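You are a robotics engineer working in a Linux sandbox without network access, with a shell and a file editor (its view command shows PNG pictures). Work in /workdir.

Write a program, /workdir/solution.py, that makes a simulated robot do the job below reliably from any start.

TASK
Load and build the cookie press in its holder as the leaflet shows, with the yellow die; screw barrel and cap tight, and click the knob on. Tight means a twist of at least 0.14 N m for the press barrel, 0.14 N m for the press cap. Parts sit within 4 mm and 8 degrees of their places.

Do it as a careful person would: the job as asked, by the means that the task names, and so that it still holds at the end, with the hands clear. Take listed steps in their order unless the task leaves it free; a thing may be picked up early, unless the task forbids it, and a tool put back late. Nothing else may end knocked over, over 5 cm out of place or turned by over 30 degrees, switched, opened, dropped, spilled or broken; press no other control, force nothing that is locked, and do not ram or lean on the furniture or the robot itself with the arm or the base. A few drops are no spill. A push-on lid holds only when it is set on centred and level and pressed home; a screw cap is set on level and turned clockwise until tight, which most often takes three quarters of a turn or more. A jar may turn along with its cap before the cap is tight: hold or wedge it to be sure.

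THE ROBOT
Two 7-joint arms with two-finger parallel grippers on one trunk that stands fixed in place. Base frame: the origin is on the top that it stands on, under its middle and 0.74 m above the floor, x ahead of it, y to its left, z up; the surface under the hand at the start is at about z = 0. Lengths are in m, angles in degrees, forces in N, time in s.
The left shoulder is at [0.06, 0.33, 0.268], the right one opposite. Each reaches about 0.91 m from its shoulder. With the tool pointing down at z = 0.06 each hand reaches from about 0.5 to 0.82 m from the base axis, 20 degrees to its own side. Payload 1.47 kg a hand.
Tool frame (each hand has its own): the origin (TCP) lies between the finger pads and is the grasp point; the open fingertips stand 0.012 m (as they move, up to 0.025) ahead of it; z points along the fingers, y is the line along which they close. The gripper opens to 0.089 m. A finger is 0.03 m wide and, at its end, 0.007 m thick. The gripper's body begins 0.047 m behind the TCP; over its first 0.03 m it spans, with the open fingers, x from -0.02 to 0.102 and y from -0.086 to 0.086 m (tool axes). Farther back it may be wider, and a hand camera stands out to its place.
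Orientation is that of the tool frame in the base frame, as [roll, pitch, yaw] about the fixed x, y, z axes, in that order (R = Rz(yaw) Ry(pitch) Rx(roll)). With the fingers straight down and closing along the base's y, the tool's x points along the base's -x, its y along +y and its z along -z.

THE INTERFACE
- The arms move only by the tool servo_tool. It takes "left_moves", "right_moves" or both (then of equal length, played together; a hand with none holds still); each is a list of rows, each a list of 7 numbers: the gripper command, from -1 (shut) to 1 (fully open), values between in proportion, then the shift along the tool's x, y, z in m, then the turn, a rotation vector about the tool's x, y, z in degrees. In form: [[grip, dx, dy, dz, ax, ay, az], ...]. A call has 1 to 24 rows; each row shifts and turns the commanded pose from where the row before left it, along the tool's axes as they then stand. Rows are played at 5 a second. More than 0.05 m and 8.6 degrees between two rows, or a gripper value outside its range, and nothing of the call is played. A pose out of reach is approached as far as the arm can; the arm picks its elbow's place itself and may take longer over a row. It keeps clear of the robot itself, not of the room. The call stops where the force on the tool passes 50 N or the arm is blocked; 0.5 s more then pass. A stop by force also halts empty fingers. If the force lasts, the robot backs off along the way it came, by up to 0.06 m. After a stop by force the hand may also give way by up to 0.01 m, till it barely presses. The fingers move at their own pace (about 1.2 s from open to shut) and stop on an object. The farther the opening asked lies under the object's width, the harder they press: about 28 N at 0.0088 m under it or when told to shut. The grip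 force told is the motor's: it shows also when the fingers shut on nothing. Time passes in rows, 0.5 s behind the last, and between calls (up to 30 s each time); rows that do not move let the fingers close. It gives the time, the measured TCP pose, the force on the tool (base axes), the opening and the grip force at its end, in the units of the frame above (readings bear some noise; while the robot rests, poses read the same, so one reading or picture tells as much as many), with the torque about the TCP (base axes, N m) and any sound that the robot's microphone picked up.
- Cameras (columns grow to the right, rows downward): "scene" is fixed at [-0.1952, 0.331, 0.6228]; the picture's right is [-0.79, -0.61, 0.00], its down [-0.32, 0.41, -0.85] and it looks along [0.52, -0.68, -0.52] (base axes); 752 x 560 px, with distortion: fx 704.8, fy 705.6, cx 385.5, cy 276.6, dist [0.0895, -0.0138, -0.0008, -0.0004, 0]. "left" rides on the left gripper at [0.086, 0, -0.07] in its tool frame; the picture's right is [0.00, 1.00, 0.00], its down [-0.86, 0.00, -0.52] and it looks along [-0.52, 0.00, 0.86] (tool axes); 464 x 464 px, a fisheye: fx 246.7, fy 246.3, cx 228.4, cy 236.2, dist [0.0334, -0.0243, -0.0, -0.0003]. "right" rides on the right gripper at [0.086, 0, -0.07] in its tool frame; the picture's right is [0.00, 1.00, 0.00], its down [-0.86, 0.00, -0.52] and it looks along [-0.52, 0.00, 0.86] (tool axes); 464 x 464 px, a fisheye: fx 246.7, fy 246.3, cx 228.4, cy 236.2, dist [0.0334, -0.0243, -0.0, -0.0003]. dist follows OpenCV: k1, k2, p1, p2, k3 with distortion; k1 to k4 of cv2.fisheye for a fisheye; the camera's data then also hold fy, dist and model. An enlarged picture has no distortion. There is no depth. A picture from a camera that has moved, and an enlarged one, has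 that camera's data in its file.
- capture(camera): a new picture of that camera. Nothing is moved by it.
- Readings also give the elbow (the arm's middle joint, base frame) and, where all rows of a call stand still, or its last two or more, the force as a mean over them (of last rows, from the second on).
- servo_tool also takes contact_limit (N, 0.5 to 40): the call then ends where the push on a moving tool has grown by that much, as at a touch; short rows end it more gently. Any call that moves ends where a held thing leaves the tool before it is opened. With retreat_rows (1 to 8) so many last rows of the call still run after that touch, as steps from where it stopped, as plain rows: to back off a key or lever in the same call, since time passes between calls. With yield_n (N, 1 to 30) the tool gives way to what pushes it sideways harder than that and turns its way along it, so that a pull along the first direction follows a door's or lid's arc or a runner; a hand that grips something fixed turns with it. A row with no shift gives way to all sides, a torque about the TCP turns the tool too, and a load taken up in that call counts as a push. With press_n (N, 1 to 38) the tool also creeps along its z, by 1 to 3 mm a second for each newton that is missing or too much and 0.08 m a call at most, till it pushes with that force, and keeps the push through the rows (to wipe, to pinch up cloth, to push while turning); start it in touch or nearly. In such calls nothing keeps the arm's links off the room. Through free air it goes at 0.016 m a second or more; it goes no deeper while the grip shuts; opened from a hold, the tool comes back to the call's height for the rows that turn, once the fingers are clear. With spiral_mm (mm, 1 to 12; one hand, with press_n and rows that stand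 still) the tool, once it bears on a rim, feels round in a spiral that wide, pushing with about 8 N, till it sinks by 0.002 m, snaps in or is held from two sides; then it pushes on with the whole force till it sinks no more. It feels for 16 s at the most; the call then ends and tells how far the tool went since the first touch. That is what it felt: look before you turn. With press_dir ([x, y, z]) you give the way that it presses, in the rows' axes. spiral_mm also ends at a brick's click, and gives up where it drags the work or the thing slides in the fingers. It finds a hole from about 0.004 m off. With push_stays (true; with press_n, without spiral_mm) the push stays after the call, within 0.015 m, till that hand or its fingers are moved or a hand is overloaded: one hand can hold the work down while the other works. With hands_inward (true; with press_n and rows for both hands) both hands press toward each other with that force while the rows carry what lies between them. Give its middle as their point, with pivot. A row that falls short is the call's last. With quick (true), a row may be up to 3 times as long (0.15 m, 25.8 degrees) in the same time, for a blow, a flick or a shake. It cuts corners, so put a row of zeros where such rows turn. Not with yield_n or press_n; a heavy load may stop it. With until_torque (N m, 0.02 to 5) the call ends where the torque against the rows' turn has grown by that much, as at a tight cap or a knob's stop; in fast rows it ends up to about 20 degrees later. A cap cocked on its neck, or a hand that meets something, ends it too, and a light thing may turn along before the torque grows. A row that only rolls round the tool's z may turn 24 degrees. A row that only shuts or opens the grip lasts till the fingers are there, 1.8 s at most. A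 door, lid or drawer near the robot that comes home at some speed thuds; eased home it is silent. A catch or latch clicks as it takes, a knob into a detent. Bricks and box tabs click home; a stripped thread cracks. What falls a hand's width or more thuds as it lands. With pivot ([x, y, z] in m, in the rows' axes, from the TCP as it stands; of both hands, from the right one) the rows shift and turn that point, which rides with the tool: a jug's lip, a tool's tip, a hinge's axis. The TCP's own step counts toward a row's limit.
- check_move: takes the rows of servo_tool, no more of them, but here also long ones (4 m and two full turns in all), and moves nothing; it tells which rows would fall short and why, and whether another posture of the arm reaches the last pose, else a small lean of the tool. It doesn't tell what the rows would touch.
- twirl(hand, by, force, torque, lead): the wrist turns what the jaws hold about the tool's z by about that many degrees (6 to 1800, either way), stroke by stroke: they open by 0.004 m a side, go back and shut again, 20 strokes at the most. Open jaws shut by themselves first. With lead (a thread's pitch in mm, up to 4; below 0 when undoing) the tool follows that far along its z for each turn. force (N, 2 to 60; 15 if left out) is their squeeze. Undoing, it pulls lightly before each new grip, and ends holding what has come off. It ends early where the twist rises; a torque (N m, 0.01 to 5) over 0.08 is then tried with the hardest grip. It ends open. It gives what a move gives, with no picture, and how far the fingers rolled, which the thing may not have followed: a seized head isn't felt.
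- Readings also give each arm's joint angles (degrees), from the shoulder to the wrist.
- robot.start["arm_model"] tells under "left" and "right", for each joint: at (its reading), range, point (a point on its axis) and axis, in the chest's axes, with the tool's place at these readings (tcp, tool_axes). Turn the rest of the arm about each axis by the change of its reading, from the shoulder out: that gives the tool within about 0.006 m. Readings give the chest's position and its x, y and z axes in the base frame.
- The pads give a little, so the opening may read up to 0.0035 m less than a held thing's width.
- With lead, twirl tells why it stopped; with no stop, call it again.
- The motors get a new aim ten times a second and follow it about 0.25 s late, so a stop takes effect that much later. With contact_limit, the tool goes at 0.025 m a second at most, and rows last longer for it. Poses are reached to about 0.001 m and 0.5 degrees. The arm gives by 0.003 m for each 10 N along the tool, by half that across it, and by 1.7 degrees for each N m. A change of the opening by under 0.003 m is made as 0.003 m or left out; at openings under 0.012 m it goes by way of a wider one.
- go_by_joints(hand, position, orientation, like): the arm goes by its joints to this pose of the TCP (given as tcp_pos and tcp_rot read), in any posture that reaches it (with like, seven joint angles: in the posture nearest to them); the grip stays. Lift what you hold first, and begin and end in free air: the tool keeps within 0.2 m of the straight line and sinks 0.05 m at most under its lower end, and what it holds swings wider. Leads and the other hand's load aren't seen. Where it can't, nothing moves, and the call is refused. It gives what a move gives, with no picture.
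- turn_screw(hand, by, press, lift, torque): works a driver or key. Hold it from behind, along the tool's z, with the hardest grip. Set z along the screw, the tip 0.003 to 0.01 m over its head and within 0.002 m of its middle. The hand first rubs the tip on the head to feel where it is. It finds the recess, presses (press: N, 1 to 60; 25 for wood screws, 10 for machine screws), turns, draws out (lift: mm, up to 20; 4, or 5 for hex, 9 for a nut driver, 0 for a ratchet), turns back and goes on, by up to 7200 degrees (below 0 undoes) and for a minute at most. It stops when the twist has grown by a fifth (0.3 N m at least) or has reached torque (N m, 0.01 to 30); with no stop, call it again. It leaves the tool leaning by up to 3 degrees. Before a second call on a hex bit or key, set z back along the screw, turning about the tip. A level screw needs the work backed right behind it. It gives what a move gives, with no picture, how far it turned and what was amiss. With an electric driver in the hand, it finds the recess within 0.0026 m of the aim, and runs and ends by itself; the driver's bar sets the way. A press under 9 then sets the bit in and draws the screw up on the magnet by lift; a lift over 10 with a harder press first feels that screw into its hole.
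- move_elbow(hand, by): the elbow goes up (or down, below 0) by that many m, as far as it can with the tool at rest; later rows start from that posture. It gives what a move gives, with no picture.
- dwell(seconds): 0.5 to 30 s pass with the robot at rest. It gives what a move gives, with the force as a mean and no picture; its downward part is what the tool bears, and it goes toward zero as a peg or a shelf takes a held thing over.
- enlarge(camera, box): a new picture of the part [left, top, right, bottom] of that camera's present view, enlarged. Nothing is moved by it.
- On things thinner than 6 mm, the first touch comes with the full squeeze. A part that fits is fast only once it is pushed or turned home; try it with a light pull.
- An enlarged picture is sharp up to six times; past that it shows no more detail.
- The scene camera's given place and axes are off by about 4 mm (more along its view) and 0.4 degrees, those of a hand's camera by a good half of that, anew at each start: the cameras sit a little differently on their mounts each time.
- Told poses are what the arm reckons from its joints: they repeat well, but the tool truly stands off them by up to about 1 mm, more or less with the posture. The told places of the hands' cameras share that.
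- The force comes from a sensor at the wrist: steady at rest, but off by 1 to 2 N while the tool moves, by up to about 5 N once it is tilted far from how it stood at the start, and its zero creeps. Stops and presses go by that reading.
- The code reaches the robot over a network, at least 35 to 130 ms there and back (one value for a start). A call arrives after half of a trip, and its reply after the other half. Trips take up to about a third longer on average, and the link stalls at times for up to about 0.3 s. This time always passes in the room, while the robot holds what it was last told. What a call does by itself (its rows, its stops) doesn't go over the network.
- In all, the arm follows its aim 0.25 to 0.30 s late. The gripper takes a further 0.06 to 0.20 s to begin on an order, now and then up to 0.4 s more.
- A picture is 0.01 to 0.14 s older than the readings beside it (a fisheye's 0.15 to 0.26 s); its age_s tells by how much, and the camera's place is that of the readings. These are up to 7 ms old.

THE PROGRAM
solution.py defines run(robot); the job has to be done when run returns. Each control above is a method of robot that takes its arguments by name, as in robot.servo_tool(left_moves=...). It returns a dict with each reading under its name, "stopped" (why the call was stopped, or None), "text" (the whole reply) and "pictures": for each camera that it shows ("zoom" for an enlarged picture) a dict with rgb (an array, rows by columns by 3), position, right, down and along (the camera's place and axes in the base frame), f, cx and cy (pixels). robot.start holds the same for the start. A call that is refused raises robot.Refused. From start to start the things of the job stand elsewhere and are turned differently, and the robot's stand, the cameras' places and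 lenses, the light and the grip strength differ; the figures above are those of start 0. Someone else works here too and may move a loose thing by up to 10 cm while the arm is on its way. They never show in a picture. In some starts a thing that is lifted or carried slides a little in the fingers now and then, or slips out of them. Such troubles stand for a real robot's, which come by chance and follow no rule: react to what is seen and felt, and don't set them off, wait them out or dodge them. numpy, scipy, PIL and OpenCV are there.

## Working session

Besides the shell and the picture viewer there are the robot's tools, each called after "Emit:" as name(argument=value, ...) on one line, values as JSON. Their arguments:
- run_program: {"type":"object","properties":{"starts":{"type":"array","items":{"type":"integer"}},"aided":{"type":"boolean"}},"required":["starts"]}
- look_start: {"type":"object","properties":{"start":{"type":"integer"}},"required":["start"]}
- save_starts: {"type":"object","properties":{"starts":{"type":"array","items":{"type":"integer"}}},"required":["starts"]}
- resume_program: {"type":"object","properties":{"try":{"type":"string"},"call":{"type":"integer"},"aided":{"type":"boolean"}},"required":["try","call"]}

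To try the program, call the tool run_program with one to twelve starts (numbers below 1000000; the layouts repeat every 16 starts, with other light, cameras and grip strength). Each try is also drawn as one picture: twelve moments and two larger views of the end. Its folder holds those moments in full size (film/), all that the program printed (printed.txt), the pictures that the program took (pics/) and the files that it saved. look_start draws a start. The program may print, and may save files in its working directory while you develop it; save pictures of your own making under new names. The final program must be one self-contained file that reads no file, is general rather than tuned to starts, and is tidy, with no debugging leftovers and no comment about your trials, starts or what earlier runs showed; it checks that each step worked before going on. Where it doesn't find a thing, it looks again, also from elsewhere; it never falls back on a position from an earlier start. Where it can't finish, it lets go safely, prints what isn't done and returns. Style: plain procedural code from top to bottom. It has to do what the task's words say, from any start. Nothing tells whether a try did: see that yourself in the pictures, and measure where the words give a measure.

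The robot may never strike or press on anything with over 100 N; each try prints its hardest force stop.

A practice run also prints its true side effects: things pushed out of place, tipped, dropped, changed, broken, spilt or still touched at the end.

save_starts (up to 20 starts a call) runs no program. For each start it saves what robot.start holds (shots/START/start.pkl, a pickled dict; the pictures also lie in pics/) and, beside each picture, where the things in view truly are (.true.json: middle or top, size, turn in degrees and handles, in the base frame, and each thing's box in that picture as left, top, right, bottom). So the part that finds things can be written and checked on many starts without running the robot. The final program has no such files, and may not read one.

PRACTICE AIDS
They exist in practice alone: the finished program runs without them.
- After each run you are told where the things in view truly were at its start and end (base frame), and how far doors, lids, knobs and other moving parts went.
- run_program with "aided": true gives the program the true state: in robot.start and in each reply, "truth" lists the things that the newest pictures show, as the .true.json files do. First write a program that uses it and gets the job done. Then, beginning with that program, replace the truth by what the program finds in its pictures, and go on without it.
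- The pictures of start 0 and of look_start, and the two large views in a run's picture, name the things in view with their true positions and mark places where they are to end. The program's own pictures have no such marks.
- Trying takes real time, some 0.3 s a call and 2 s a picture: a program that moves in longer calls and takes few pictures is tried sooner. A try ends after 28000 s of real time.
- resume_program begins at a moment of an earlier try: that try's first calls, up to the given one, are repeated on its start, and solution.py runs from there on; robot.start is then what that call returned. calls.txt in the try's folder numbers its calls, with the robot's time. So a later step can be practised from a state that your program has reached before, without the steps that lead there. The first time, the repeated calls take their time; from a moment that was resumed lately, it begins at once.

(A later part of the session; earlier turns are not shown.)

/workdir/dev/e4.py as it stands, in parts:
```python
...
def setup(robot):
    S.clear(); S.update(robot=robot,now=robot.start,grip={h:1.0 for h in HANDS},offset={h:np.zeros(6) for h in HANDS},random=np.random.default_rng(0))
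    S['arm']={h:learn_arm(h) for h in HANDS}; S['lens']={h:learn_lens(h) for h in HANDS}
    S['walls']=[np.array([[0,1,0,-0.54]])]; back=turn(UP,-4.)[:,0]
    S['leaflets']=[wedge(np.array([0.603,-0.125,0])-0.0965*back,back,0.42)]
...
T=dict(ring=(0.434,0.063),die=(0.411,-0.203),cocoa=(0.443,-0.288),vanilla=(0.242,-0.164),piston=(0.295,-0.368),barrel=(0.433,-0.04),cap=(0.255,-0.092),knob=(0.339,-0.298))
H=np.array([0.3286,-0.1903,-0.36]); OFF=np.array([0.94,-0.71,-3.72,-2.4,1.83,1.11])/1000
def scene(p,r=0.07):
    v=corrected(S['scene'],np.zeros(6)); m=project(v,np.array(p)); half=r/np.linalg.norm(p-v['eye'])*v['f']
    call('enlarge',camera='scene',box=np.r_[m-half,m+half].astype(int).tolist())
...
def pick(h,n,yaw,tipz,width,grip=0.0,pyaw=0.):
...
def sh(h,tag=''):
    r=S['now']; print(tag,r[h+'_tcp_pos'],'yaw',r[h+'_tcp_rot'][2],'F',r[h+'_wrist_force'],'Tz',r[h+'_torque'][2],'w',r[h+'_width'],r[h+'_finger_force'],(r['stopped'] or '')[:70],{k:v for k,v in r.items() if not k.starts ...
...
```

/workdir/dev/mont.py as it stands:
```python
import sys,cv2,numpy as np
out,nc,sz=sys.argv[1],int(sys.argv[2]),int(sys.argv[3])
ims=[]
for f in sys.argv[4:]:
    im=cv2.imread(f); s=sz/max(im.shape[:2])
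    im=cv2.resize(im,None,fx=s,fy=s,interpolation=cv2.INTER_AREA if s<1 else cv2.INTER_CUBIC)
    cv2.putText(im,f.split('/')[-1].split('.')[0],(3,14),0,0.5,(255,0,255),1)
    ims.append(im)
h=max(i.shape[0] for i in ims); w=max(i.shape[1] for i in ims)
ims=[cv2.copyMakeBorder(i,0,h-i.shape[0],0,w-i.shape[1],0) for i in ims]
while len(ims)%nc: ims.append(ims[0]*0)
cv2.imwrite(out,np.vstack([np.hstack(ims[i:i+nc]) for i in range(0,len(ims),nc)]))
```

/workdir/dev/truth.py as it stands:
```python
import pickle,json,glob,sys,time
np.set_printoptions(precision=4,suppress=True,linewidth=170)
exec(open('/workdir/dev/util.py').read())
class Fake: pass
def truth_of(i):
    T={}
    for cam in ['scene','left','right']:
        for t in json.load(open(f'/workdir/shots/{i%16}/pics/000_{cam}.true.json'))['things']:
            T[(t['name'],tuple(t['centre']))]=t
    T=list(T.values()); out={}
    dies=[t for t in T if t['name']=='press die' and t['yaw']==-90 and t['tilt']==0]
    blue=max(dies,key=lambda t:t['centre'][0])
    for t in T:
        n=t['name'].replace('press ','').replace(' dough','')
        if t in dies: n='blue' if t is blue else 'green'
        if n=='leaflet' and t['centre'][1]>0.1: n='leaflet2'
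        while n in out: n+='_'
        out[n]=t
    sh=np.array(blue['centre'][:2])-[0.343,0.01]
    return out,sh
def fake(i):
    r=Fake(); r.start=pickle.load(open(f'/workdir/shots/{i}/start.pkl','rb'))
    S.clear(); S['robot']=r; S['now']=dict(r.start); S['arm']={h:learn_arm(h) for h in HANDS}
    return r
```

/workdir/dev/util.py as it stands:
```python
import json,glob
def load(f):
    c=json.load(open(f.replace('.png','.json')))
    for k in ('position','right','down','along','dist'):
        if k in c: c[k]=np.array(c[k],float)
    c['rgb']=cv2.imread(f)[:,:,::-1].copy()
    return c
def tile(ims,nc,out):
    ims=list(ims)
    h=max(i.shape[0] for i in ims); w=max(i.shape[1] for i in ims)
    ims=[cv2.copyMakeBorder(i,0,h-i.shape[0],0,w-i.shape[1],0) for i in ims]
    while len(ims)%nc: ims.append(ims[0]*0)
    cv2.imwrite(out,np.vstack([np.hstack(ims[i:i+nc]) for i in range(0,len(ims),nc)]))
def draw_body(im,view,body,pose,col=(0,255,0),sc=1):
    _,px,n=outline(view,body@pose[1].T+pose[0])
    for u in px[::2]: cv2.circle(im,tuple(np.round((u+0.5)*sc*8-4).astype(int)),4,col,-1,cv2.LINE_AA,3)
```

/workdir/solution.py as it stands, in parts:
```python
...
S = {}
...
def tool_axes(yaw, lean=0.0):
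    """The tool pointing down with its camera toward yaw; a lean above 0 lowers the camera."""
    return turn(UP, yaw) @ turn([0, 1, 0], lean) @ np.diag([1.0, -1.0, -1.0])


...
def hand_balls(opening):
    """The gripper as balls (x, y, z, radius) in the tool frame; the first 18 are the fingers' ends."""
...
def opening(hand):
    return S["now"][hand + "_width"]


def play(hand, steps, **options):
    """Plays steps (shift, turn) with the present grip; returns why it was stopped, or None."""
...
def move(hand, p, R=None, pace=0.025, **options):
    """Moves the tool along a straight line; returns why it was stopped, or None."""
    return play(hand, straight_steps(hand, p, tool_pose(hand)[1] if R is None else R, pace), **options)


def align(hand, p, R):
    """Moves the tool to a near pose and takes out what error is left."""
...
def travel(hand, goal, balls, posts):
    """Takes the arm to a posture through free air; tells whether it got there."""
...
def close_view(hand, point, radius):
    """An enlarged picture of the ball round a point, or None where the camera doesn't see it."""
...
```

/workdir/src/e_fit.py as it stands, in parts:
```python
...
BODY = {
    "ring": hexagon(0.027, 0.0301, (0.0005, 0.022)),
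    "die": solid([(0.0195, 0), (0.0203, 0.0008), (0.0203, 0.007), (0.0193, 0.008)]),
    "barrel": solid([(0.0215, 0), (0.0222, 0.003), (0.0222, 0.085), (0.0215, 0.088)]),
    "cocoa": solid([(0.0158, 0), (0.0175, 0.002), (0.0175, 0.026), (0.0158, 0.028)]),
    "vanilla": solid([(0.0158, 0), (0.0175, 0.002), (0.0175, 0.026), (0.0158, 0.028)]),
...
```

Emit:
resume_program(try="010_start9", call=112)

```text
start 9: the program ran to its end; ended at 309 s after 167 calls; force stops 0; side effects: cp cocoa broken; cp vanilla broken; picture: runs/012_start9/film.png
truly, at the start (base frame, m): press ring middle [0.434, 0.063, 0.011], turned -131.0 degrees; press die middle [0.411, -0.203, 0.004], turned 7.0 degrees; cocoa dough middle [0.443, -0.288, 0.014], turned 126.0 degrees; vanilla dough middle [0.242, -0.164, 0.014], turned 93.0 degrees; press piston middle [0.295, -0.368, 0.035], turned -111.0 degrees; press barrel middle [0.433, -0.04, 0.044], turned -90.0 degrees; press cap middle [0.255, -0.092, 0.008], turned -177.0 degrees; press knob middle [0.339, -0.298, 0.012], turned -153.0 degrees; leaflet middle [0.603, -0.125, 0.133], turned -94.0 degrees; press die middle [0.343, 0.01, 0.004], turned -90.0 degrees; round mould cup middle [0.408, 0.145, 0.015], turned -90.0 degrees; press die middle [0.258, 0.01, 0.004], turned -90.0 degrees; hexagon mould cup middle [0.328, 0.145, 0.015], turned -106.0 degrees; mould button middle [0.438, 0.23, 0.008], turned -90.0 degrees; square mould cup middle [0.248, 0.153, 0.015], turned -98.0 degrees; mould button middle [0.243, 0.212, 0.008], turned -90.0 degrees
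truly, at the end (base frame, m): press ring middle [0.328, -0.19, 0.023], turned -91.0 degrees; press die middle [0.329, -0.19, 0.02], turned 4.0 degrees; cocoa dough middle [0.328, -0.189, 0.035], turned 124.0 degrees; vanilla dough middle [0.327, -0.189, 0.059], turned 84.0 degrees; press piston middle [0.329, -0.189, 0.105], turned -113.0 degrees; press barrel middle [0.328, -0.19, 0.069], turned -91.0 degrees; press cap middle [0.328, -0.19, 0.111], turned -178.0 degrees; press knob middle [0.329, -0.189, 0.144], turned -33.0 degrees; press die middle [0.343, 0.01, 0.004], turned -90.0 degrees; press die middle [0.258, 0.01, 0.004], turned -90.0 degrees; leaflet middle [0.603, -0.125, 0.133], turned -94.0 degrees; leaflet middle [0.622, 0.34, 0.133], turned -90.0 degrees; mould button middle [0.438, 0.23, 0.008], turned -90.0 degrees; mould spring middle [0.243, 0.33, 0.01], turned -90.0 degrees; mould button middle [0.243, 0.27, 0.008], turned -90.0 degrees; round mould cup middle [0.408, 0.145, 0.015], turned -90.0 degrees
 0.3] Tz 0.02 w 0.0508 0.2  
gripped [0.339, -0.2986, 0.0297] yaw -30.0 F [-0.1, 0.7, 0.5] Tz 0.02 w 0.0315 27.8  
lifted [0.3393, -0.299, 0.2006] yaw -30.0 F [0.0, 0.5, 0.1] Tz 0.0 w 0.0315 28.0  
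over [0.3292, -0.19, 0.1836] yaw 90.0 F [0.2, 0.6, 0.5] Tz 0.01 w 0.0315 27.9  
down [0.3287, -0.1901, 0.1701] yaw 90.0 F [-0.2, 0.6, 1.8] Tz 0.01 w 0.0315 27.8 stopped in row 9 (right hand): the force on the tool changed by as muc 
press 0 [0.3286, -0.1907, 0.1704] yaw 90.0 F [0.1, 1.3, 2.3] Tz 0.01 w 0.0315 27.7  
press 1 [0.3285, -0.1906, 0.1691] yaw 90.0 F [0.1, 1.3, 3.1] Tz 0.01 w 0.0315 27.3  
press 2 [0.3287, -0.1906, 0.1679] yaw 90.0 F [0.0, 0.8, 3.5] Tz 0.01 w 0.0315 28.2  
press 3 [0.3286, -0.1906, 0.1675] yaw 90.0 F [0.0, 0.8, 3.1] Tz 0.01 w 0.0315 28.4  
press 4 [0.3286, -0.1904, 0.1667] yaw 90.0 F [-0.4, 0.6, 3.5] Tz 0.01 w 0.0315 27.9  
press 5 [0.3289, -0.1904, 0.1656] yaw 90.0 F [-0.3, 0.7, 3.4] Tz 0.02 w 0.0315 28.2  
press 6 [0.3287, -0.1899, 0.1645] yaw 90.0 F [0.1, -0.1, 3.1] Tz 0.01 w 0.0315 27.6  
press 7 [0.3282, -0.1904, 0.1639] yaw 90.0 F [0.1, 0.4, 4.5] Tz 0.01 w 0.0315 27.8  
press 8 [0.3287, -0.19, 0.1632] yaw 90.0 F [-0.4, 0.2, 4.5] Tz 0.01 w 0.0315 28.2  
press 9 [0.3287, -0.1903, 0.1621] yaw 90.0 F [0.0, 0.8, 5.1] Tz 0.01 w 0.0315 28.0  
press 10 [0.3291, -0.1901, 0.1617] yaw 90.0 F [-0.3, 0.5, 5.3] Tz 0.0 w 0.0315 27.6  
press 11 [0.329, -0.19, 0.1605] yaw 90.0 F [-0.5, 0.3, 6.6] Tz 0.0 w 0.0315 27.9  
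press 12 [0.3291, -0.1903, 0.1601] yaw 90.0 F [-0.5, 0.9, 7.2] Tz 0.01 w 0.0315 28.2  
press 13 [0.3286, -0.1899, 0.1593] yaw 90.0 F [0.2, 0.6, 7.5] Tz 0.0 w 0.0315 28.0  
press 14 [0.3291, -0.1898, 0.1585] yaw 90.1 F [-0.2, 1.3, 7.8] Tz -0.01 w 0.0315 27.3  
press 15 [0.3294, -0.1898, 0.158] yaw 90.1 F [-0.9, 1.3, 8.4] Tz 0.0 w 0.0315 28.1  
press 16 [0.3292, -0.1899, 0.1573] yaw 90.1 F [-0.7, 0.9, 8.1] Tz -0.01 w 0.0315 28.0  
press 17 [0.3291, -0.1893, 0.1561] yaw 90.1 F [-0.7, 0.4, 9.1] Tz -0.01 w 0.0315 28.1  
press 18 [0.3296, -0.1897, 0.1552] yaw 90.1 F [-1.9, 0.2, 9.4] Tz 0.01 w 0.0315 28.2  
press 19 [0.3295, -0.1897, 0.1545] yaw 90.1 F [-2.4, 0.3, 10.1] Tz 0.01 w 0.0315 27.9  
press 20 [0.3295, -0.1898, 0.1541] yaw 90.1 F [-2.0, 0.5, 9.8] Tz 0.01 w 0.0315 28.0  
press 21 [0.3294, -0.1898, 0.1534] yaw 90.1 F [-1.1, 0.8, 10.1] Tz 0.01 w 0.0315 27.6  
press 22 [0.3291, -0.1893, 0.1522] yaw 90.1 F [-1.2, -0.2, 11.1] Tz 0.01 w 0.0315 27.4  
press 23 [0.3295, -0.1893, 0.1509] yaw 90.1 F [-2.2, -0.2, 11.6] Tz 0.0 w 0.0315 27.3
```

```bash
cd /workdir; d=$(ls -d runs/* | tail -1); cat $d/printed.txt | head -52 | cut -c1-150;  python3 dev/mont.py v/a.png 4 380 $(ls $d/pics/*zoom*.png | tail -n 8)
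```

```text
cocoa [ 0.444  -0.2896  0.    ] 0.8666666666666667
at cocoa [0.4438, -0.2896, 0.0434] yaw 90.2 F [0.1, 0.3, 0.5] Tz 0.01 w 0.0548 0.1  
gripped [0.4437, -0.2896, 0.0435] yaw 90.2 F [0.0, 0.3, 1.2] Tz 0.01 w 0.0307 2.3  
lifted [0.4432, -0.29, 0.2137] yaw 89.7 F [-0.2, 0.8, -0.4] Tz 0.0 w 0.0307 2.0  
over [0.3297, -0.1903, 0.1607] yaw 90.1 F [0.0, 0.4, 0.1] Tz 0.0 w 0.0307 2.5  
down [0.3287, -0.19, 0.1383] yaw 90.1 F [-0.1, 0.9, 0.1] Tz 0.02 w 0.0307 2.0  
open [0.3287, -0.1901, 0.1383] yaw 90.1 F [0.0, 0.8, 0.5] Tz 0.02 w 0.0495 0.1  
vanilla [ 0.2422 -0.1649  0.    ] 1.0
at vanilla [0.2427, -0.1652, 0.0438] yaw 89.6 F [-0.2, 0.9, 0.9] Tz 0.03 w 0.0548 0.2  
gripped [0.2427, -0.1652, 0.0441] yaw 89.6 F [-0.1, 0.4, 2.0] Tz 0.01 w 0.0307 2.6  
lifted [0.2415, -0.1652, 0.2133] yaw 90.1 F [0.0, 0.2, 0.1] Tz 0.0 w 0.0307 2.9  
over [0.3274, -0.1904, 0.1611] yaw 90.1 F [-0.1, 0.5, 0.2] Tz 0.0 w 0.0307 2.1  
down [0.3286, -0.19, 0.1391] yaw 90.1 F [0.0, 0.4, 0.3] Tz 0.01 w 0.0307 2.4  
open [0.3286, -0.1901, 0.1391] yaw 90.1 F [0.0, 0.4, 0.7] Tz 0.02 w 0.0495 0.0  
piston [ 0.2958 -0.3694  0.    ] 0.875
at piston [0.2963, -0.3696, 0.0755] yaw 90.4 F [-0.4, 0.3, 0.3] Tz 0.01 w 0.0288 0.0  
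gripped [0.2962, -0.3696, 0.0753] yaw 90.4 F [-0.4, 0.2, 0.2] Tz 0.0 w 0.01 27.6  
lifted [0.2952, -0.3684, 0.2447] yaw 89.9 F [-0.1, 0.5, -0.5] Tz 0.01 w 0.01 27.9  
over [0.3283, -0.191, 0.192] yaw 90.2 F [0.1, 0.6, -0.1] Tz 0.01 w 0.01 27.7  
down [0.3284, -0.1906, 0.1547] yaw 90.2 F [-0.2, 0.5, 0.8] Tz 0.01 w 0.01 27.8 stopped in row 15 (right hand): the force on the tool changed by as mu 
open [0.3284, -0.1907, 0.1547] yaw 90.2 F [0.1, 0.6, 0.3] Tz 0.01 w 0.03 0.0  
cap [ 0.2558 -0.0921  0.    ] 0.9416666666666667
at cap [0.2566, -0.0918, 0.0234] yaw 90.0 F [0.0, 0.7, 0.4] Tz 0.0 w 0.0735 0.1  
gripped [0.2566, -0.0917, 0.0235] yaw 90.0 F [0.1, 0.7, 0.6] Tz 0.01 w 0.054 27.2  
lifted [0.2541, -0.093, 0.1949] yaw 90.0 F [0.4, 1.0, 0.2] Tz 0.0 w 0.054 27.1  
over [0.3281, -0.1901, 0.1772] yaw 89.9 F [0.3, 0.4, 0.3] Tz 0.0 w 0.054 27.3  
down [0.3283, -0.1898, 0.1325] yaw 89.9 F [0.0, 0.5, 1.4] Tz 0.01 w 0.054 27.9 stopped in row 17 (right hand): the force on the tool changed by as mu 
turn 0 [0.3287, -0.1906, 0.1309] yaw -69.8 F [-1.1, 0.8, 3.1] Tz 0.03 w 0.054 27.3  
shut [0.3283, -0.1899, 0.1304] yaw 90.1 F [-0.3, 0.7, 0.7] Tz 0.02 w 0.054 27.1  
turn 0 [0.3285, -0.1902, 0.1292] yaw -69.9 F [-1.2, 0.4, 3.2] Tz 0.04 w 0.054 27.2  
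shut [0.3284, -0.1899, 0.128] yaw 90.2 F [-0.3, 0.4, 0.0] Tz 0.0 w 0.054 27.6  
turn 0 [0.328, -0.1901, 0.1265] yaw -70.1 F [-0.1, 0.1, 3.4] Tz 0.05 w 0.054 27.3  
shut [0.3281, -0.1894, 0.1256] yaw 90.2 F [-0.2, 0.9, 0.8] Tz 0.0 w 0.054 27.3  
turn 0 [0.3284, -0.1904, 0.1243] yaw -69.8 F [-0.9, 0.5, 3.8] Tz 0.03 w 0.054 27.4  
shut [0.3281, -0.1902, 0.1234] yaw 90.3 F [0.1, 0.6, 0.6] Tz 0.01 w 0.0535 27.5  
turn 0 [0.3282, -0.1902, 0.1229] yaw 21.4 F [-0.3, 0.7, 0.7] Tz -0.16 w 0.0535 26.9 stopped in row 9 (right hand): the torque grew by the amount asked
 [0.3283, -0.19, 0.1226] yaw 19.6 F [0.0, 1.2, 0.0] Tz 0.02 w 0.0535 26.8  
 [0.3283, -0.19, 0.1226] yaw 17.7 F [0.1, 1.1, 0.2] Tz 0.02 w 0.0535 26.7  
 [0.328, -0.1901, 0.1226] yaw 15.8 F [-0.5, 0.5, 0.5] Tz 0.04 w 0.0535 26.6  
 [0.328, -0.1901, 0.1226] yaw 14.0 F [0.2, 0.4, 0.6] Tz 0.26 w 0.0535 26.3  
 [0.328, -0.1901, 0.1226] yaw 12.1 F [0.0, 0.2, 0.3] Tz 0.24 w 0.0535 27.1  
 [0.3279, -0.1901, 0.1226] yaw 10.2 F [0.3, 0.1, 0.5] Tz 0.24 w 0.0535 26.4  
 [0.3279, -0.1901, 0.1226] yaw 8.3 F [0.1, 0.0, 0.5] Tz 0.35 w 0.0535 27.1  
at knob [0.3394, -0.2985, 0.0298] yaw -30.0 F [0.2, 0.9, 0.3] Tz 0.02 w 0.0508 0.2  
gripped [0.339, -0.2986, 0.0297] yaw -30.0 F [-0.1, 0.7, 0.5] Tz 0.02 w 0.0315 27.8  
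lifted [0.3393, -0.299, 0.2006] yaw -30.0 F [0.0, 0.5, 0.1] Tz 0.0 w 0.0315 28.0  
over [0.3292, -0.19, 0.1836] yaw 90.0 F [0.2, 0.6, 0.5] Tz 0.01 w 0.0315 27.9  
down [0.3287, -0.1901, 0.1701] yaw 90.0 F [-0.2, 0.6, 1.8] Tz 0.01 w 0.0315 27.8 stopped in row 9 (right hand): the force on the tool changed by as mu
press 0 [0.3286, -0.1907, 0.1704] yaw 90.0 F [0.1, 1.3, 2.3] Tz 0.01 w 0.0315 27.7  
press 1 [0.3285, -0.1906, 0.1691] yaw 90.0 F [0.1, 1.3, 3.1] Tz 0.01 w 0.0315 27.3  
press 2 [0.3287, -0.1906, 0.1679] yaw 90.0 F [0.0, 0.8, 3.5] Tz 0.01 w 0.0315 28.2  
press 3 [0.3286, -0.1906, 0.1675] yaw 90.0 F [0.0, 0.8, 3.1] Tz 0.01 w 0.0315 28.4  
```

View /workdir/v/a.png

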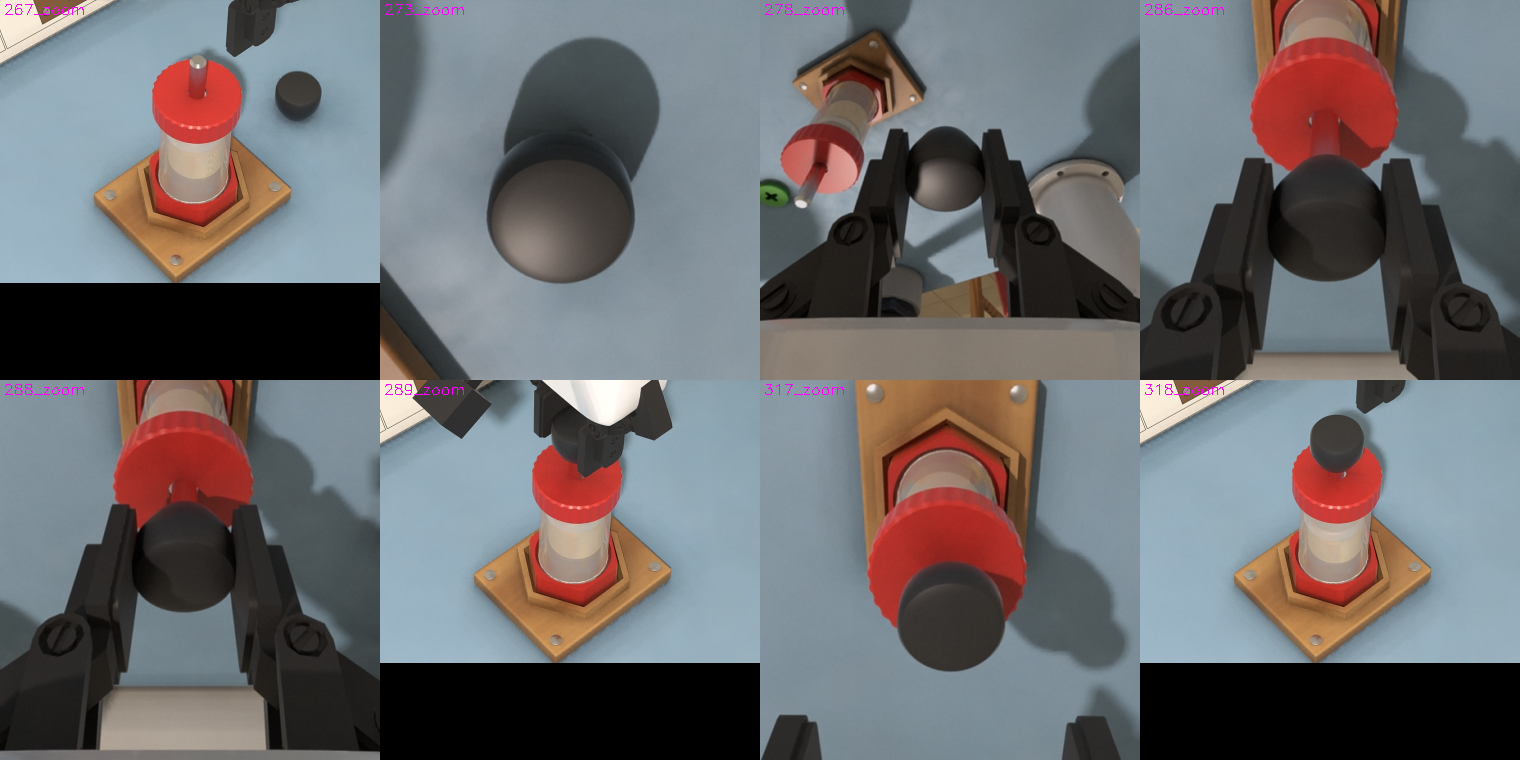

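```bash
cd /workdir; cp dev/e5.py dev/e5_full.py; cat > dev/e5.py <<'EOF'
def run(robot):
    setup(robot); h='right'; S['offset'][h]=OFF; S['scene']=dict(robot.start['pictures']['scene'],model=None)
    assert travel('left',[0,-30,0,130,0,80,0],hand_balls(0.089),[])
    z=pick(h,'knob',-30,0.005,0.031); R=tool_axes(-30)
    P=np.array([0.2957,-0.369])
    move(h,np.r_[P,z+0.17]); move(h,np.r_[P,z+0.075],R); align(h,np.r_[P,z+0.075],R); close_view(h,np.r_[P,0.07],0.05)
    move(h,np.r_[P,z+0.05],R,pace=0.002,contact_limit=3); sh(h,'down')
    for i in range(24):
        play(h,[[0,0,0.0007,0,0,0]]); sh(h,'press %d'%i)
        if 'click' in S['now']['text'] or S['now'][h+'_wrist_force'][2]>35: print(S['now']['text'][-300:]); break
    for i in range(2):
        play(h,[[0,0,0.0007,0,0,0]]); sh(h,'press %d'%i)
    move(h,np.r_[P,z+0.1]); sh(h,'up'); close_view(h,np.r_[P,0.07],0.06); scene(np.r_[P,0.08])
EOF
cat src/[a-e]_*.py dev/e4.py dev/e5.py > solution.py; ls v | head -50; ls runs/00[2-6]*/pics | head -80 | tr '\n' ' '
```

```text
a.jpg
a.png
b.jpg
b.png
cal9.npy
cal9.pkl
left.jpg
list.txt
right.jpg
scene0.jpg
scene1.jpg
runs/002_start0/pics: 000_left.json 000_left.png 000_right.json 000_right.png 000_scene.json 000_scene.png 002_zoom.json 002_zoom.png 004_right.json 004_right.png 005_zoom.json 005_zoom.png 008_right.json 008_right.png 009_zoom.json 009_zoom.png 010_zoom.json 010_zoom.png 011_zoom.json 011_zoom.png 012_zoom.json 012_zoom.png 014_zoom.json 014_zoom.png 015_zoom.json 015_zoom.png 016_zoom.json 016_zoom.png 017_zoom.json 017_zoom.png 018_zoom.json 018_zoom.png 019_zoom.json 019_zoom.png 020_zoom.json 020_zoom.png 021_zoom.json 021_zoom.png 022_zoom.json 022_zoom.png  runs/003_start0/pics: 000_left.json 000_left.png 000_right.json 000_right.png 000_scene.json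 000_scene.png 025_right.json 025_right.png 026_zoom.json 026_zoom.png 028_right.json 028_right.png 029_zoom.json 029_zoom.png 031_right.json 031_right.png 032_zoom.json 032_zoom.png 035_right.json 035_right.png 036_zoom.json 036_zoom.png 038_right.json 038_right.png 039_zoom.json 039_zoom.png 041_right.json 041_right.png 042_zoom.json 042_zoom.png 048_right.json 048_right.png  runs/004_start9/pics: 000_left.json 000_left.png 000_right.json 
```

Emit:
run_program(starts=[9])

```text
start 9: the program ran to its end; ended at 45 s after 48 calls; force stops 0; side effects: none; picture: runs/013_start9/film.png
truly, at the start (base frame, m): press ring middle [0.434, 0.063, 0.011], turned -131.0 degrees; press die middle [0.411, -0.203, 0.004], turned 7.0 degrees; cocoa dough middle [0.443, -0.288, 0.014], turned 126.0 degrees; vanilla dough middle [0.242, -0.164, 0.014], turned 93.0 degrees; press piston middle [0.295, -0.368, 0.035], turned -111.0 degrees; press barrel middle [0.433, -0.04, 0.044], turned -90.0 degrees; press cap middle [0.255, -0.092, 0.008], turned -177.0 degrees; press knob middle [0.339, -0.298, 0.012], turned -153.0 degrees; leaflet middle [0.603, -0.125, 0.133], turned -94.0 degrees; press die middle [0.343, 0.01, 0.004], turned -90.0 degrees; round mould cup middle [0.408, 0.145, 0.015], turned -90.0 degrees; press die middle [0.258, 0.01, 0.004], turned -90.0 degrees; hexagon mould cup middle [0.328, 0.145, 0.015], turned -106.0 degrees; mould button middle [0.438, 0.23, 0.008], turned -90.0 degrees; square mould cup middle [0.248, 0.153, 0.015], turned -98.0 degrees; mould button middle [0.243, 0.212, 0.008], turned -90.0 degrees
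truly, at the end (base frame, m): press ring middle [0.434, 0.063, 0.011], turned -131.0 degrees; press die middle [0.411, -0.203, 0.004], turned 7.0 degrees; cocoa dough middle [0.443, -0.288, 0.014], turned 126.0 degrees; vanilla dough middle [0.242, -0.164, 0.014], turned 93.0 degrees; press piston middle [0.295, -0.368, 0.035], turned -111.0 degrees; press barrel middle [0.433, -0.04, 0.044], turned -90.0 degrees; press cap middle [0.255, -0.092, 0.008], turned -177.0 degrees; press knob middle [0.291, -0.324, 0.012], turned -165.0 degrees; leaflet middle [0.622, 0.34, 0.133], turned -90.0 degrees; mould button middle [0.438, 0.23, 0.008], turned -90.0 degrees; mould spring middle [0.243, 0.33, 0.01], turned -90.0 degrees; mould button middle [0.243, 0.27, 0.008], turned -90.0 degrees; round mould cup middle [0.408, 0.145, 0.015], turned -90.0 degrees; hexagon mould cup middle [0.328, 0.145, 0.015], turned -106.0 degrees; mould button middle [0.243, 0.212, 0.008], turned -90.0 degrees; round stamp middle [0.328, 0.535, 0.032], turned -90.0 degrees
 Tz 0.0 w 0.0 19.9  
down [0.2961, -0.369, 0.0944] yaw -29.9 F [0.1, 0.6, 0.7] Tz 0.01 w 0.0 19.6 stopped in row 8 (right hand): the force on the tool changed by as muc 
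press 0 [0.2963, -0.3691, 0.0944] yaw -29.9 F [-0.8, 0.9, 3.5] Tz 0.02 w 0.0 19.9  
press 1 [0.2962, -0.369, 0.0944] yaw -29.9 F [-0.9, 0.7, 3.3] Tz 0.01 w 0.0 20.4  
press 2 [0.2962, -0.3688, 0.0944] yaw -29.9 F [-0.7, -0.6, 5.9] Tz 0.01 w 0.0 19.9  
press 3 [0.2962, -0.369, 0.0944] yaw -29.9 F [-1.3, 1.0, 6.8] Tz 0.01 w 0.0 21.9  
press 4 [0.2961, -0.3691, 0.0943] yaw -29.9 F [-1.7, 0.3, 7.5] Tz 0.02 w 0.0 22.3  
press 5 [0.2966, -0.3689, 0.0943] yaw -29.9 F [-2.2, 0.0, 10.1] Tz 0.01 w 0.0 22.1  
press 6 [0.2969, -0.3693, 0.0943] yaw -29.9 F [-2.3, 0.3, 10.1] Tz 0.02 w 0.0 21.9  
press 7 [0.2968, -0.3693, 0.0943] yaw -29.9 F [-2.8, 1.0, 12.7] Tz 0.03 w 0.0 22.0  
press 8 [0.2975, -0.3696, 0.0945] yaw -29.9 F [-2.4, 1.8, 11.6] Tz 0.02 w 0.0 21.8  
press 9 [0.2977, -0.3693, 0.0946] yaw -29.9 F [-3.5, 1.4, 16.5] Tz 0.0 w 0.0 22.1  
press 10 [0.2986, -0.3692, 0.0946] yaw -29.9 F [-4.3, 1.2, 18.8] Tz 0.01 w 0.0 22.2  
press 11 [0.2986, -0.3692, 0.0946] yaw -29.9 F [-4.3, 1.2, 18.7] Tz 0.02 w 0.0 21.9  
press 12 [0.2983, -0.3693, 0.0946] yaw -29.9 F [-4.3, 1.8, 20.5] Tz 0.01 w 0.0 21.7  
press 13 [0.2993, -0.3696, 0.095] yaw -29.9 F [-4.5, 1.8, 22.8] Tz 0.01 w 0.0 21.6  
press 14 [0.3004, -0.3694, 0.0951] yaw -29.9 F [-4.7, 2.0, 24.9] Tz 0.02 w 0.0 21.9  
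press 15 [0.3003, -0.3698, 0.0951] yaw -29.9 F [-5.0, 2.2, 26.7] Tz 0.04 w 0.0 21.8  
press 16 [0.3009, -0.3697, 0.0951] yaw -30.0 F [-5.3, 2.1, 28.2] Tz 0.0 w 0.0 21.9  
press 17 [0.3006, -0.3697, 0.095] yaw -30.0 F [-4.9, 1.7, 28.2] Tz 0.0 w 0.0 21.5  
press 18 [0.3006, -0.3696, 0.095] yaw -30.0 F [-5.6, 1.8, 30.6] Tz 0.0 w 0.0 22.1  
press 19 [0.301, -0.3695, 0.0951] yaw -30.0 F [-6.4, 2.2, 33.0] Tz 0.0 w 0.0 22.2  
press 20 [0.302, -0.3695, 0.0955] yaw -30.0 F [-6.6, 2.3, 35.3] Tz -0.02 w 0.0 21.6  
force: 21.6
right_joint angles: [-1.4, -35.0, -9.9, 171.5, -8.1, 42.8, 26.3]
right_elbow: [-0.0659, -0.3361, 0.5379]
right joints allow a turn about the tool's z of: [180.0, -240.0]
chest position: [-0.0001, 0.0002, 0.268]
chest axes: [[1.0, 0.0, 0.0004], [0.0, 1.0, -0.0004], [-0.0004, 0.0004, 1.0]]
press 0 [0.3021, -0.3695, 0.0955] yaw -30.0 F [-6.5, 2.3, 35.2] Tz -0.02 w 0.0 22.3  
press 1 [0.3025, -0.3705, 0.0955] yaw -30.0 F [-6.6, 2.3, 37.2] Tz 0.01 w 0.0 22.5  
up [0.2892, -0.367, 0.1128] yaw -29.9 F [0.2, 0.7, 0.6] Tz 0.02 w 0.0 20.1
```

```bash
cd /workdir; d=$(ls -d runs/* | tail -1); cat $d/printed.txt | head -4 | cut -c1-250;  python3 dev/mont.py v/a.png 5 300 $(ls $d/pics/*zoom*.png | tail -n 8) runs/002_start0/pics/0{09,10,11,12,14,15,16,17,18,19}_zoom.png
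```

```text
at knob [0.3395, -0.298, 0.0291] yaw -30.1 F [0.0, 0.2, 0.3] Tz 0.01 w 0.0508 0.0  
gripped [0.3395, -0.2979, 0.0295] yaw -30.1 F [0.0, -0.1, 0.2] Tz 0.01 w 0.0 20.2  
lifted [0.3387, -0.2987, 0.2] yaw -30.1 F [0.3, 0.2, 0.5] Tz 0.0 w 0.0 19.9  
down [0.2961, -0.369, 0.0944] yaw -29.9 F [0.1, 0.6, 0.7] Tz 0.01 w 0.0 19.6 stopped in row 8 (right hand): the force on the tool changed by as muc 
```

View /workdir/v/a.png

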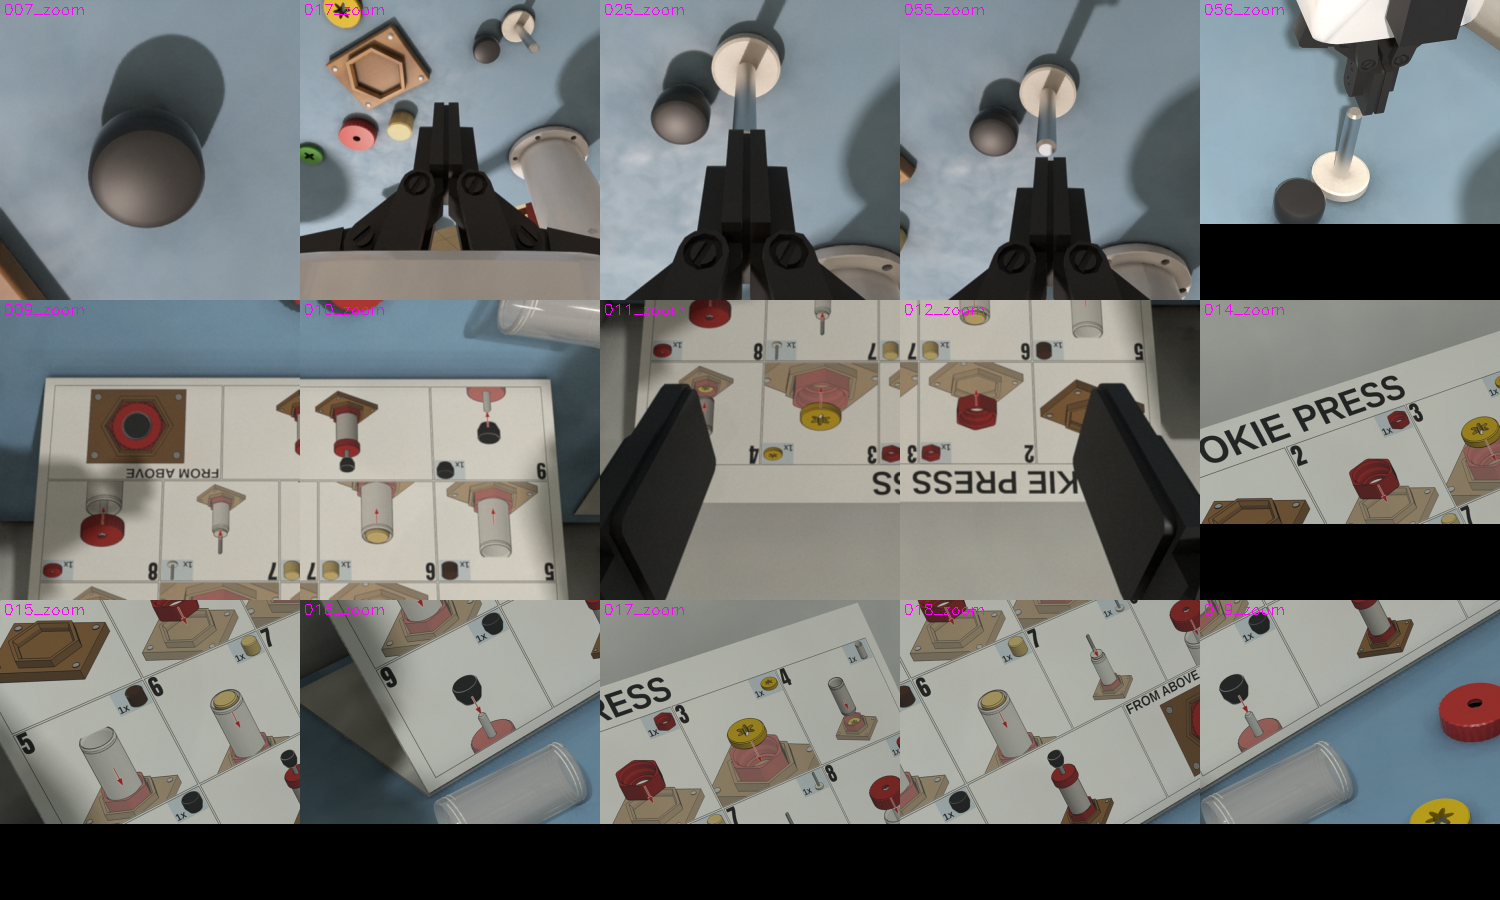

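```bash
cd /workdir; python3 - <<'EOF'
s=open('dev/e5.py').read()
s=s.replace("; R=tool_axes(-30)\n","; R=tool_axes(-30)\n    if opening(h)<0.01:\n        T['knob']=(0.291,-0.324); z=pick(h,'knob',90,0.005,0.031); R=tool_axes(90)\n")
open('dev/e5.py','w').write(s)
EOF
cat src/[a-e]_*.py dev/e4.py dev/e5.py > solution.py
```

```text
(no output)
```

Emit:
run_program(starts=[9])

```text
start 9: the program ran to its end; ended at 47 s after 51 calls; force stops 0; side effects: cp knob is still touched; picture: runs/014_start9/film.png
truly, at the start (base frame, m): press ring middle [0.434, 0.063, 0.011], turned -131.0 degrees; press die middle [0.411, -0.203, 0.004], turned 7.0 degrees; cocoa dough middle [0.443, -0.288, 0.014], turned 126.0 degrees; vanilla dough middle [0.242, -0.164, 0.014], turned 93.0 degrees; press piston middle [0.295, -0.368, 0.035], turned -111.0 degrees; press barrel middle [0.433, -0.04, 0.044], turned -90.0 degrees; press cap middle [0.255, -0.092, 0.008], turned -177.0 degrees; press knob middle [0.339, -0.298, 0.012], turned -153.0 degrees; leaflet middle [0.603, -0.125, 0.133], turned -94.0 degrees; press die middle [0.343, 0.01, 0.004], turned -90.0 degrees; round mould cup middle [0.408, 0.145, 0.015], turned -90.0 degrees; press die middle [0.258, 0.01, 0.004], turned -90.0 degrees; hexagon mould cup middle [0.328, 0.145, 0.015], turned -106.0 degrees; mould button middle [0.438, 0.23, 0.008], turned -90.0 degrees; square mould cup middle [0.248, 0.153, 0.015], turned -98.0 degrees; mould button middle [0.243, 0.212, 0.008], turned -90.0 degrees
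truly, at the end (base frame, m): press ring middle [0.434, 0.063, 0.011], turned -131.0 degrees; press die middle [0.411, -0.203, 0.004], turned 7.0 degrees; cocoa dough middle [0.443, -0.288, 0.014], turned 126.0 degrees; vanilla dough middle [0.242, -0.164, 0.014], turned 93.0 degrees; press piston middle [0.29, -0.367, 0.068], turned -113.0 degrees; press barrel middle [0.433, -0.04, 0.044], turned -90.0 degrees; press cap middle [0.255, -0.092, 0.008], turned -177.0 degrees; press knob middle [0.29, -0.367, 0.106], turned -155.0 degrees; leaflet middle [0.622, 0.34, 0.133], turned -90.0 degrees; mould button middle [0.438, 0.23, 0.008], turned -90.0 degrees; mould spring middle [0.243, 0.33, 0.01], turned -90.0 degrees; mould button middle [0.243, 0.27, 0.008], turned -90.0 degrees; round mould cup middle [0.408, 0.145, 0.015], turned -90.0 degrees; hexagon mould cup middle [0.328, 0.145, 0.015], turned -106.0 degrees; mould button middle [0.243, 0.212, 0.008], turned -90.0 degrees; round stamp middle [0.328, 0.535, 0.032], turned -90.0 degrees
.9 F [-0.1, 0.3, 0.8] Tz 0.01 w 0.0315 27.2 stopped in row 9 (right hand): the force on the tool changed by as muc 
press 0 [0.2959, -0.369, 0.0911] yaw -29.9 F [-0.8, 0.5, 3.1] Tz 0.02 w 0.0315 27.5  
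press 1 [0.296, -0.369, 0.0911] yaw -29.9 F [-0.7, 0.7, 3.1] Tz 0.01 w 0.0315 28.0  
press 2 [0.2964, -0.3691, 0.091] yaw -29.9 F [-1.7, 0.9, 5.9] Tz 0.01 w 0.0315 27.5  
press 3 [0.2963, -0.3692, 0.0909] yaw -29.9 F [-1.1, 1.7, 7.5] Tz 0.02 w 0.0315 27.8  
press 4 [0.2963, -0.3693, 0.0909] yaw -29.9 F [-1.1, 1.5, 7.3] Tz 0.01 w 0.0315 28.2  
press 5 [0.2967, -0.3693, 0.0909] yaw -29.9 F [-1.7, 1.8, 9.7] Tz 0.01 w 0.0315 27.8  
press 6 [0.2968, -0.3693, 0.0912] yaw -29.9 F [-2.3, 2.0, 11.9] Tz 0.0 w 0.0315 28.1  
press 7 [0.2969, -0.3693, 0.0911] yaw -29.9 F [-2.2, 2.0, 11.9] Tz 0.01 w 0.0315 28.1  
press 8 [0.2975, -0.3695, 0.0911] yaw -30.0 F [-3.1, 1.2, 14.2] Tz 0.01 w 0.0315 27.7  
press 9 [0.2974, -0.3692, 0.0899] yaw -29.9 F [-3.1, 0.9, 14.4] Tz 0.0 w 0.0315 28.0  {'heard': 'snap'}
press 10 [0.2975, -0.3693, 0.0899] yaw -29.9 F [-3.0, 1.1, 14.7] Tz 0.0 w 0.0315 28.1  
press 11 [0.2978, -0.3693, 0.0898] yaw -29.9 F [-3.5, 0.9, 16.8] Tz 0.0 w 0.0315 28.2  
press 12 [0.2986, -0.3694, 0.0898] yaw -29.9 F [-4.0, 1.0, 19.2] Tz -0.01 w 0.0315 28.2  
press 13 [0.2988, -0.3695, 0.0898] yaw -29.9 F [-3.7, 0.8, 19.0] Tz -0.01 w 0.0315 27.5  
press 14 [0.2988, -0.3697, 0.0897] yaw -29.9 F [-3.5, 1.6, 20.7] Tz 0.0 w 0.0315 27.4  
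press 15 [0.2993, -0.3697, 0.0897] yaw -29.9 F [-3.8, 2.1, 22.3] Tz 0.01 w 0.0315 27.7  
press 16 [0.2994, -0.3698, 0.0897] yaw -29.9 F [-3.5, 1.9, 22.2] Tz 0.0 w 0.0315 27.8  
press 17 [0.2997, -0.3697, 0.0892] yaw -29.9 F [-3.8, 0.8, 23.3] Tz 0.01 w 0.0315 28.1  
press 18 [0.2998, -0.3699, 0.0886] yaw -29.9 F [-4.1, 0.1, 23.5] Tz 0.02 w 0.0315 28.4  
press 19 [0.2999, -0.3703, 0.0883] yaw -29.9 F [-3.3, 2.4, 23.5] Tz 0.02 w 0.0315 28.2  
press 20 [0.3003, -0.3701, 0.0875] yaw -29.9 F [-3.4, 1.1, 23.1] Tz 0.01 w 0.0315 27.7  
press 21 [0.3005, -0.3702, 0.087] yaw -29.9 F [-2.2, 1.3, 23.8] Tz 0.02 w 0.0315 27.8  
press 22 [0.3006, -0.3703, 0.087] yaw -29.9 F [-1.9, 1.3, 23.6] Tz 0.01 w 0.0315 27.2  
press 23 [0.3007, -0.3704, 0.0863] yaw -29.9 F [-1.9, 1.7, 23.7] Tz 0.02 w 0.0315 28.2  
press 0 [0.301, -0.3705, 0.0853] yaw -29.9 F [-2.1, 1.9, 24.1] Tz 0.04 w 0.0315 28.0  
press 1 [0.3012, -0.3706, 0.0845] yaw -29.9 F [-2.1, 1.9, 24.0] Tz 0.03 w 0.0315 28.1  
up [0.2905, -0.3676, 0.1179] yaw -29.9 F [0.4, 0.5, -0.2] Tz 0.01 w 0.0315 28.0
```

```bash
cd /workdir; cat > dev/t.py <<'EOF'
exec(open('/workdir/dev/truth.py').read())
for i in range(16):
    T,sh=truth_of(i); H=np.array([0.3285,-0.19])+sh
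    print(i,sh.round(3),'H',H.round(3),'dR %.3f'%np.linalg.norm(H-[0.06,-0.33]),'leaf',T['leaflet']['centre'][:2],T['leaflet']['yaw'],' '.join('%s(%d,%d)'%(n[:4],T[n]['centre'][0]*1000,T[n]['centre'][1]*1000) for n in BODY if n in T), T['barrel']['yaw'])
EOF
cat src/[a-e]_*.py dev/t.py > /tmp/t.py; python3 /tmp/t.py
```

```text
0 [0. 0.] H [ 0.328 -0.19 ] dR 0.303 leaf [0.625, -0.188] -90.0 ring(185,-293) die(368,-64) barr(457,0) coco(190,-150) vani(412,-240) pist(399,-316) cap(436,-160) knob(142,-440) 82.0
1 [0. 0.] H [ 0.328 -0.19 ] dR 0.303 leaf [0.622, -0.19] -90.0 ring(216,-120) die(305,-337) barr(464,-187) coco(418,-476) vani(229,-229) pist(298,-492) cap(386,-360) knob(392,-94) -6.0
2 [ 0.  -0.1] H [ 0.328 -0.29 ] dR 0.271 leaf [0.614, -0.295] -90.0 ring(160,-442) die(283,-394) barr(417,-182) coco(430,-280) vani(359,-458) pist(142,-259) cap(389,-560) knob(419,-378) 83.0
3 [ 0.  -0.1] H [ 0.328 -0.29 ] dR 0.271 leaf [0.622, -0.29] -90.0 ring(361,-457) die(420,-227) barr(439,-350) coco(196,-367) vani(466,-484) pist(274,-413) cap(315,-176) knob(134,-428) -164.0
4 [0. 0.] H [ 0.328 -0.19 ] dR 0.303 leaf [0.602, -0.214] -86.0 ring(206,-125) die(295,-284) barr(424,78) coco(419,-391) vani(316,-374) pist(418,-159) cap(90,-220) knob(319,-66) 172.0
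5 [0. 0.] H [ 0.328 -0.19 ] dR 0.303 leaf [0.603, -0.192] -90.0 ring(189,-70) die(181,-310) barr(301,-72) coco(458,-259) vani(279,-399) pist(453,-331) cap(358,-430) knob(441,-38) 72.0
6 [-0.05  0.05] H [ 0.278 -0.14 ] dR 0.290 leaf [0.572, -0.14] -90.0 ring(376,80) die(246,-17) barr(393,-225) coco(141,-128) vani(275,-440) pist(356,-309) cap(405,-127) knob(337,-1) -149.0
7 [0. 0.] H [ 0.328 -0.19 ] dR 0.303 leaf [0.621, -0.163] -90.0 ring(113,-16) die(111,-196) barr(246,-180) coco(473,-43) vani(388,-301) pist(362,-363) cap(280,-353) knob(208,-363) 63.0
8 [-0.1  0. ] H [ 0.228 -0.19 ] dR 0.219 leaf [0.524, -0.185] -90.0 ring(135,-89) die(331,-189) barr(340,64) coco(366,-119) vani(247,-48) pist(212,-297) cap(29,-125) knob(285,-489) 100.0
9 [0. 0.] H [ 0.328 -0.19 ] dR 0.303 leaf [0.603, -0.125] -94.0 ring(434,63) die(411,-203) barr(433,-40) coco(443,-288) vani(242,-164) pist(295,-368) cap(255,-92) knob(339,-298) -90.0
10 [-0.1   0.05] H [ 0.228 -0.14 ] dR 0.254 leaf [0.525, -0.162] -90.0 ring(145,-50) die(63,-176) barr(341,42) coco(81,84) vani(367,-186) pist(358,-273) cap(310,-413) knob(265,-231) -24.0
11 [-0.05  0.  ] H [ 0.278 -0.19 ] dR 0.260 leaf [0.576, -0.161] -90.0 ring(173,-149) die(264,-85) barr(387,10) coco(392,-148) vani(189,-282) pist(273,-374) cap(417,-273) knob(188,-356) 158.0
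12 [0. 0.] H [ 0.328 -0.19 ] dR 0.303 leaf [0.622, -0.19] -90.0 ring(187,-106) die(228,-207) barr(424,-290) coco(261,-121) vani(350,-334) pist(190,-297) cap(457,-150) knob(320,-468) -109.0
13 [0. 0.] H [ 0.328 -0.19 ] dR 0.303 leaf [0.622, -0.19] -90.0 ring(226,-184) die(389,-341) barr(447,-216) coco(380,-86) vani(196,-423) pist(239,-65) cap(396,-430) knob(288,-323) 6.0
14 [-0.05  0.05] H [ 0.278 -0.14 ] dR 0.290 leaf [0.572, -0.14] -90.0 ring(190,-165) die(365,-217) barr(342,-90) coco(395,-296) vani(209,-412) pist(368,-3) cap(327,-378) knob(161,-83) 93.0
15 [0. 0.] H [ 0.328 -0.19 ] dR 0.303 leaf [0.583, -0.268] -92.0 ring(182,-285) die(389,-84) barr(471,9) coco(288,-298) vani(215,-364) pist(298,-409) cap(195,-79) 93.0
```

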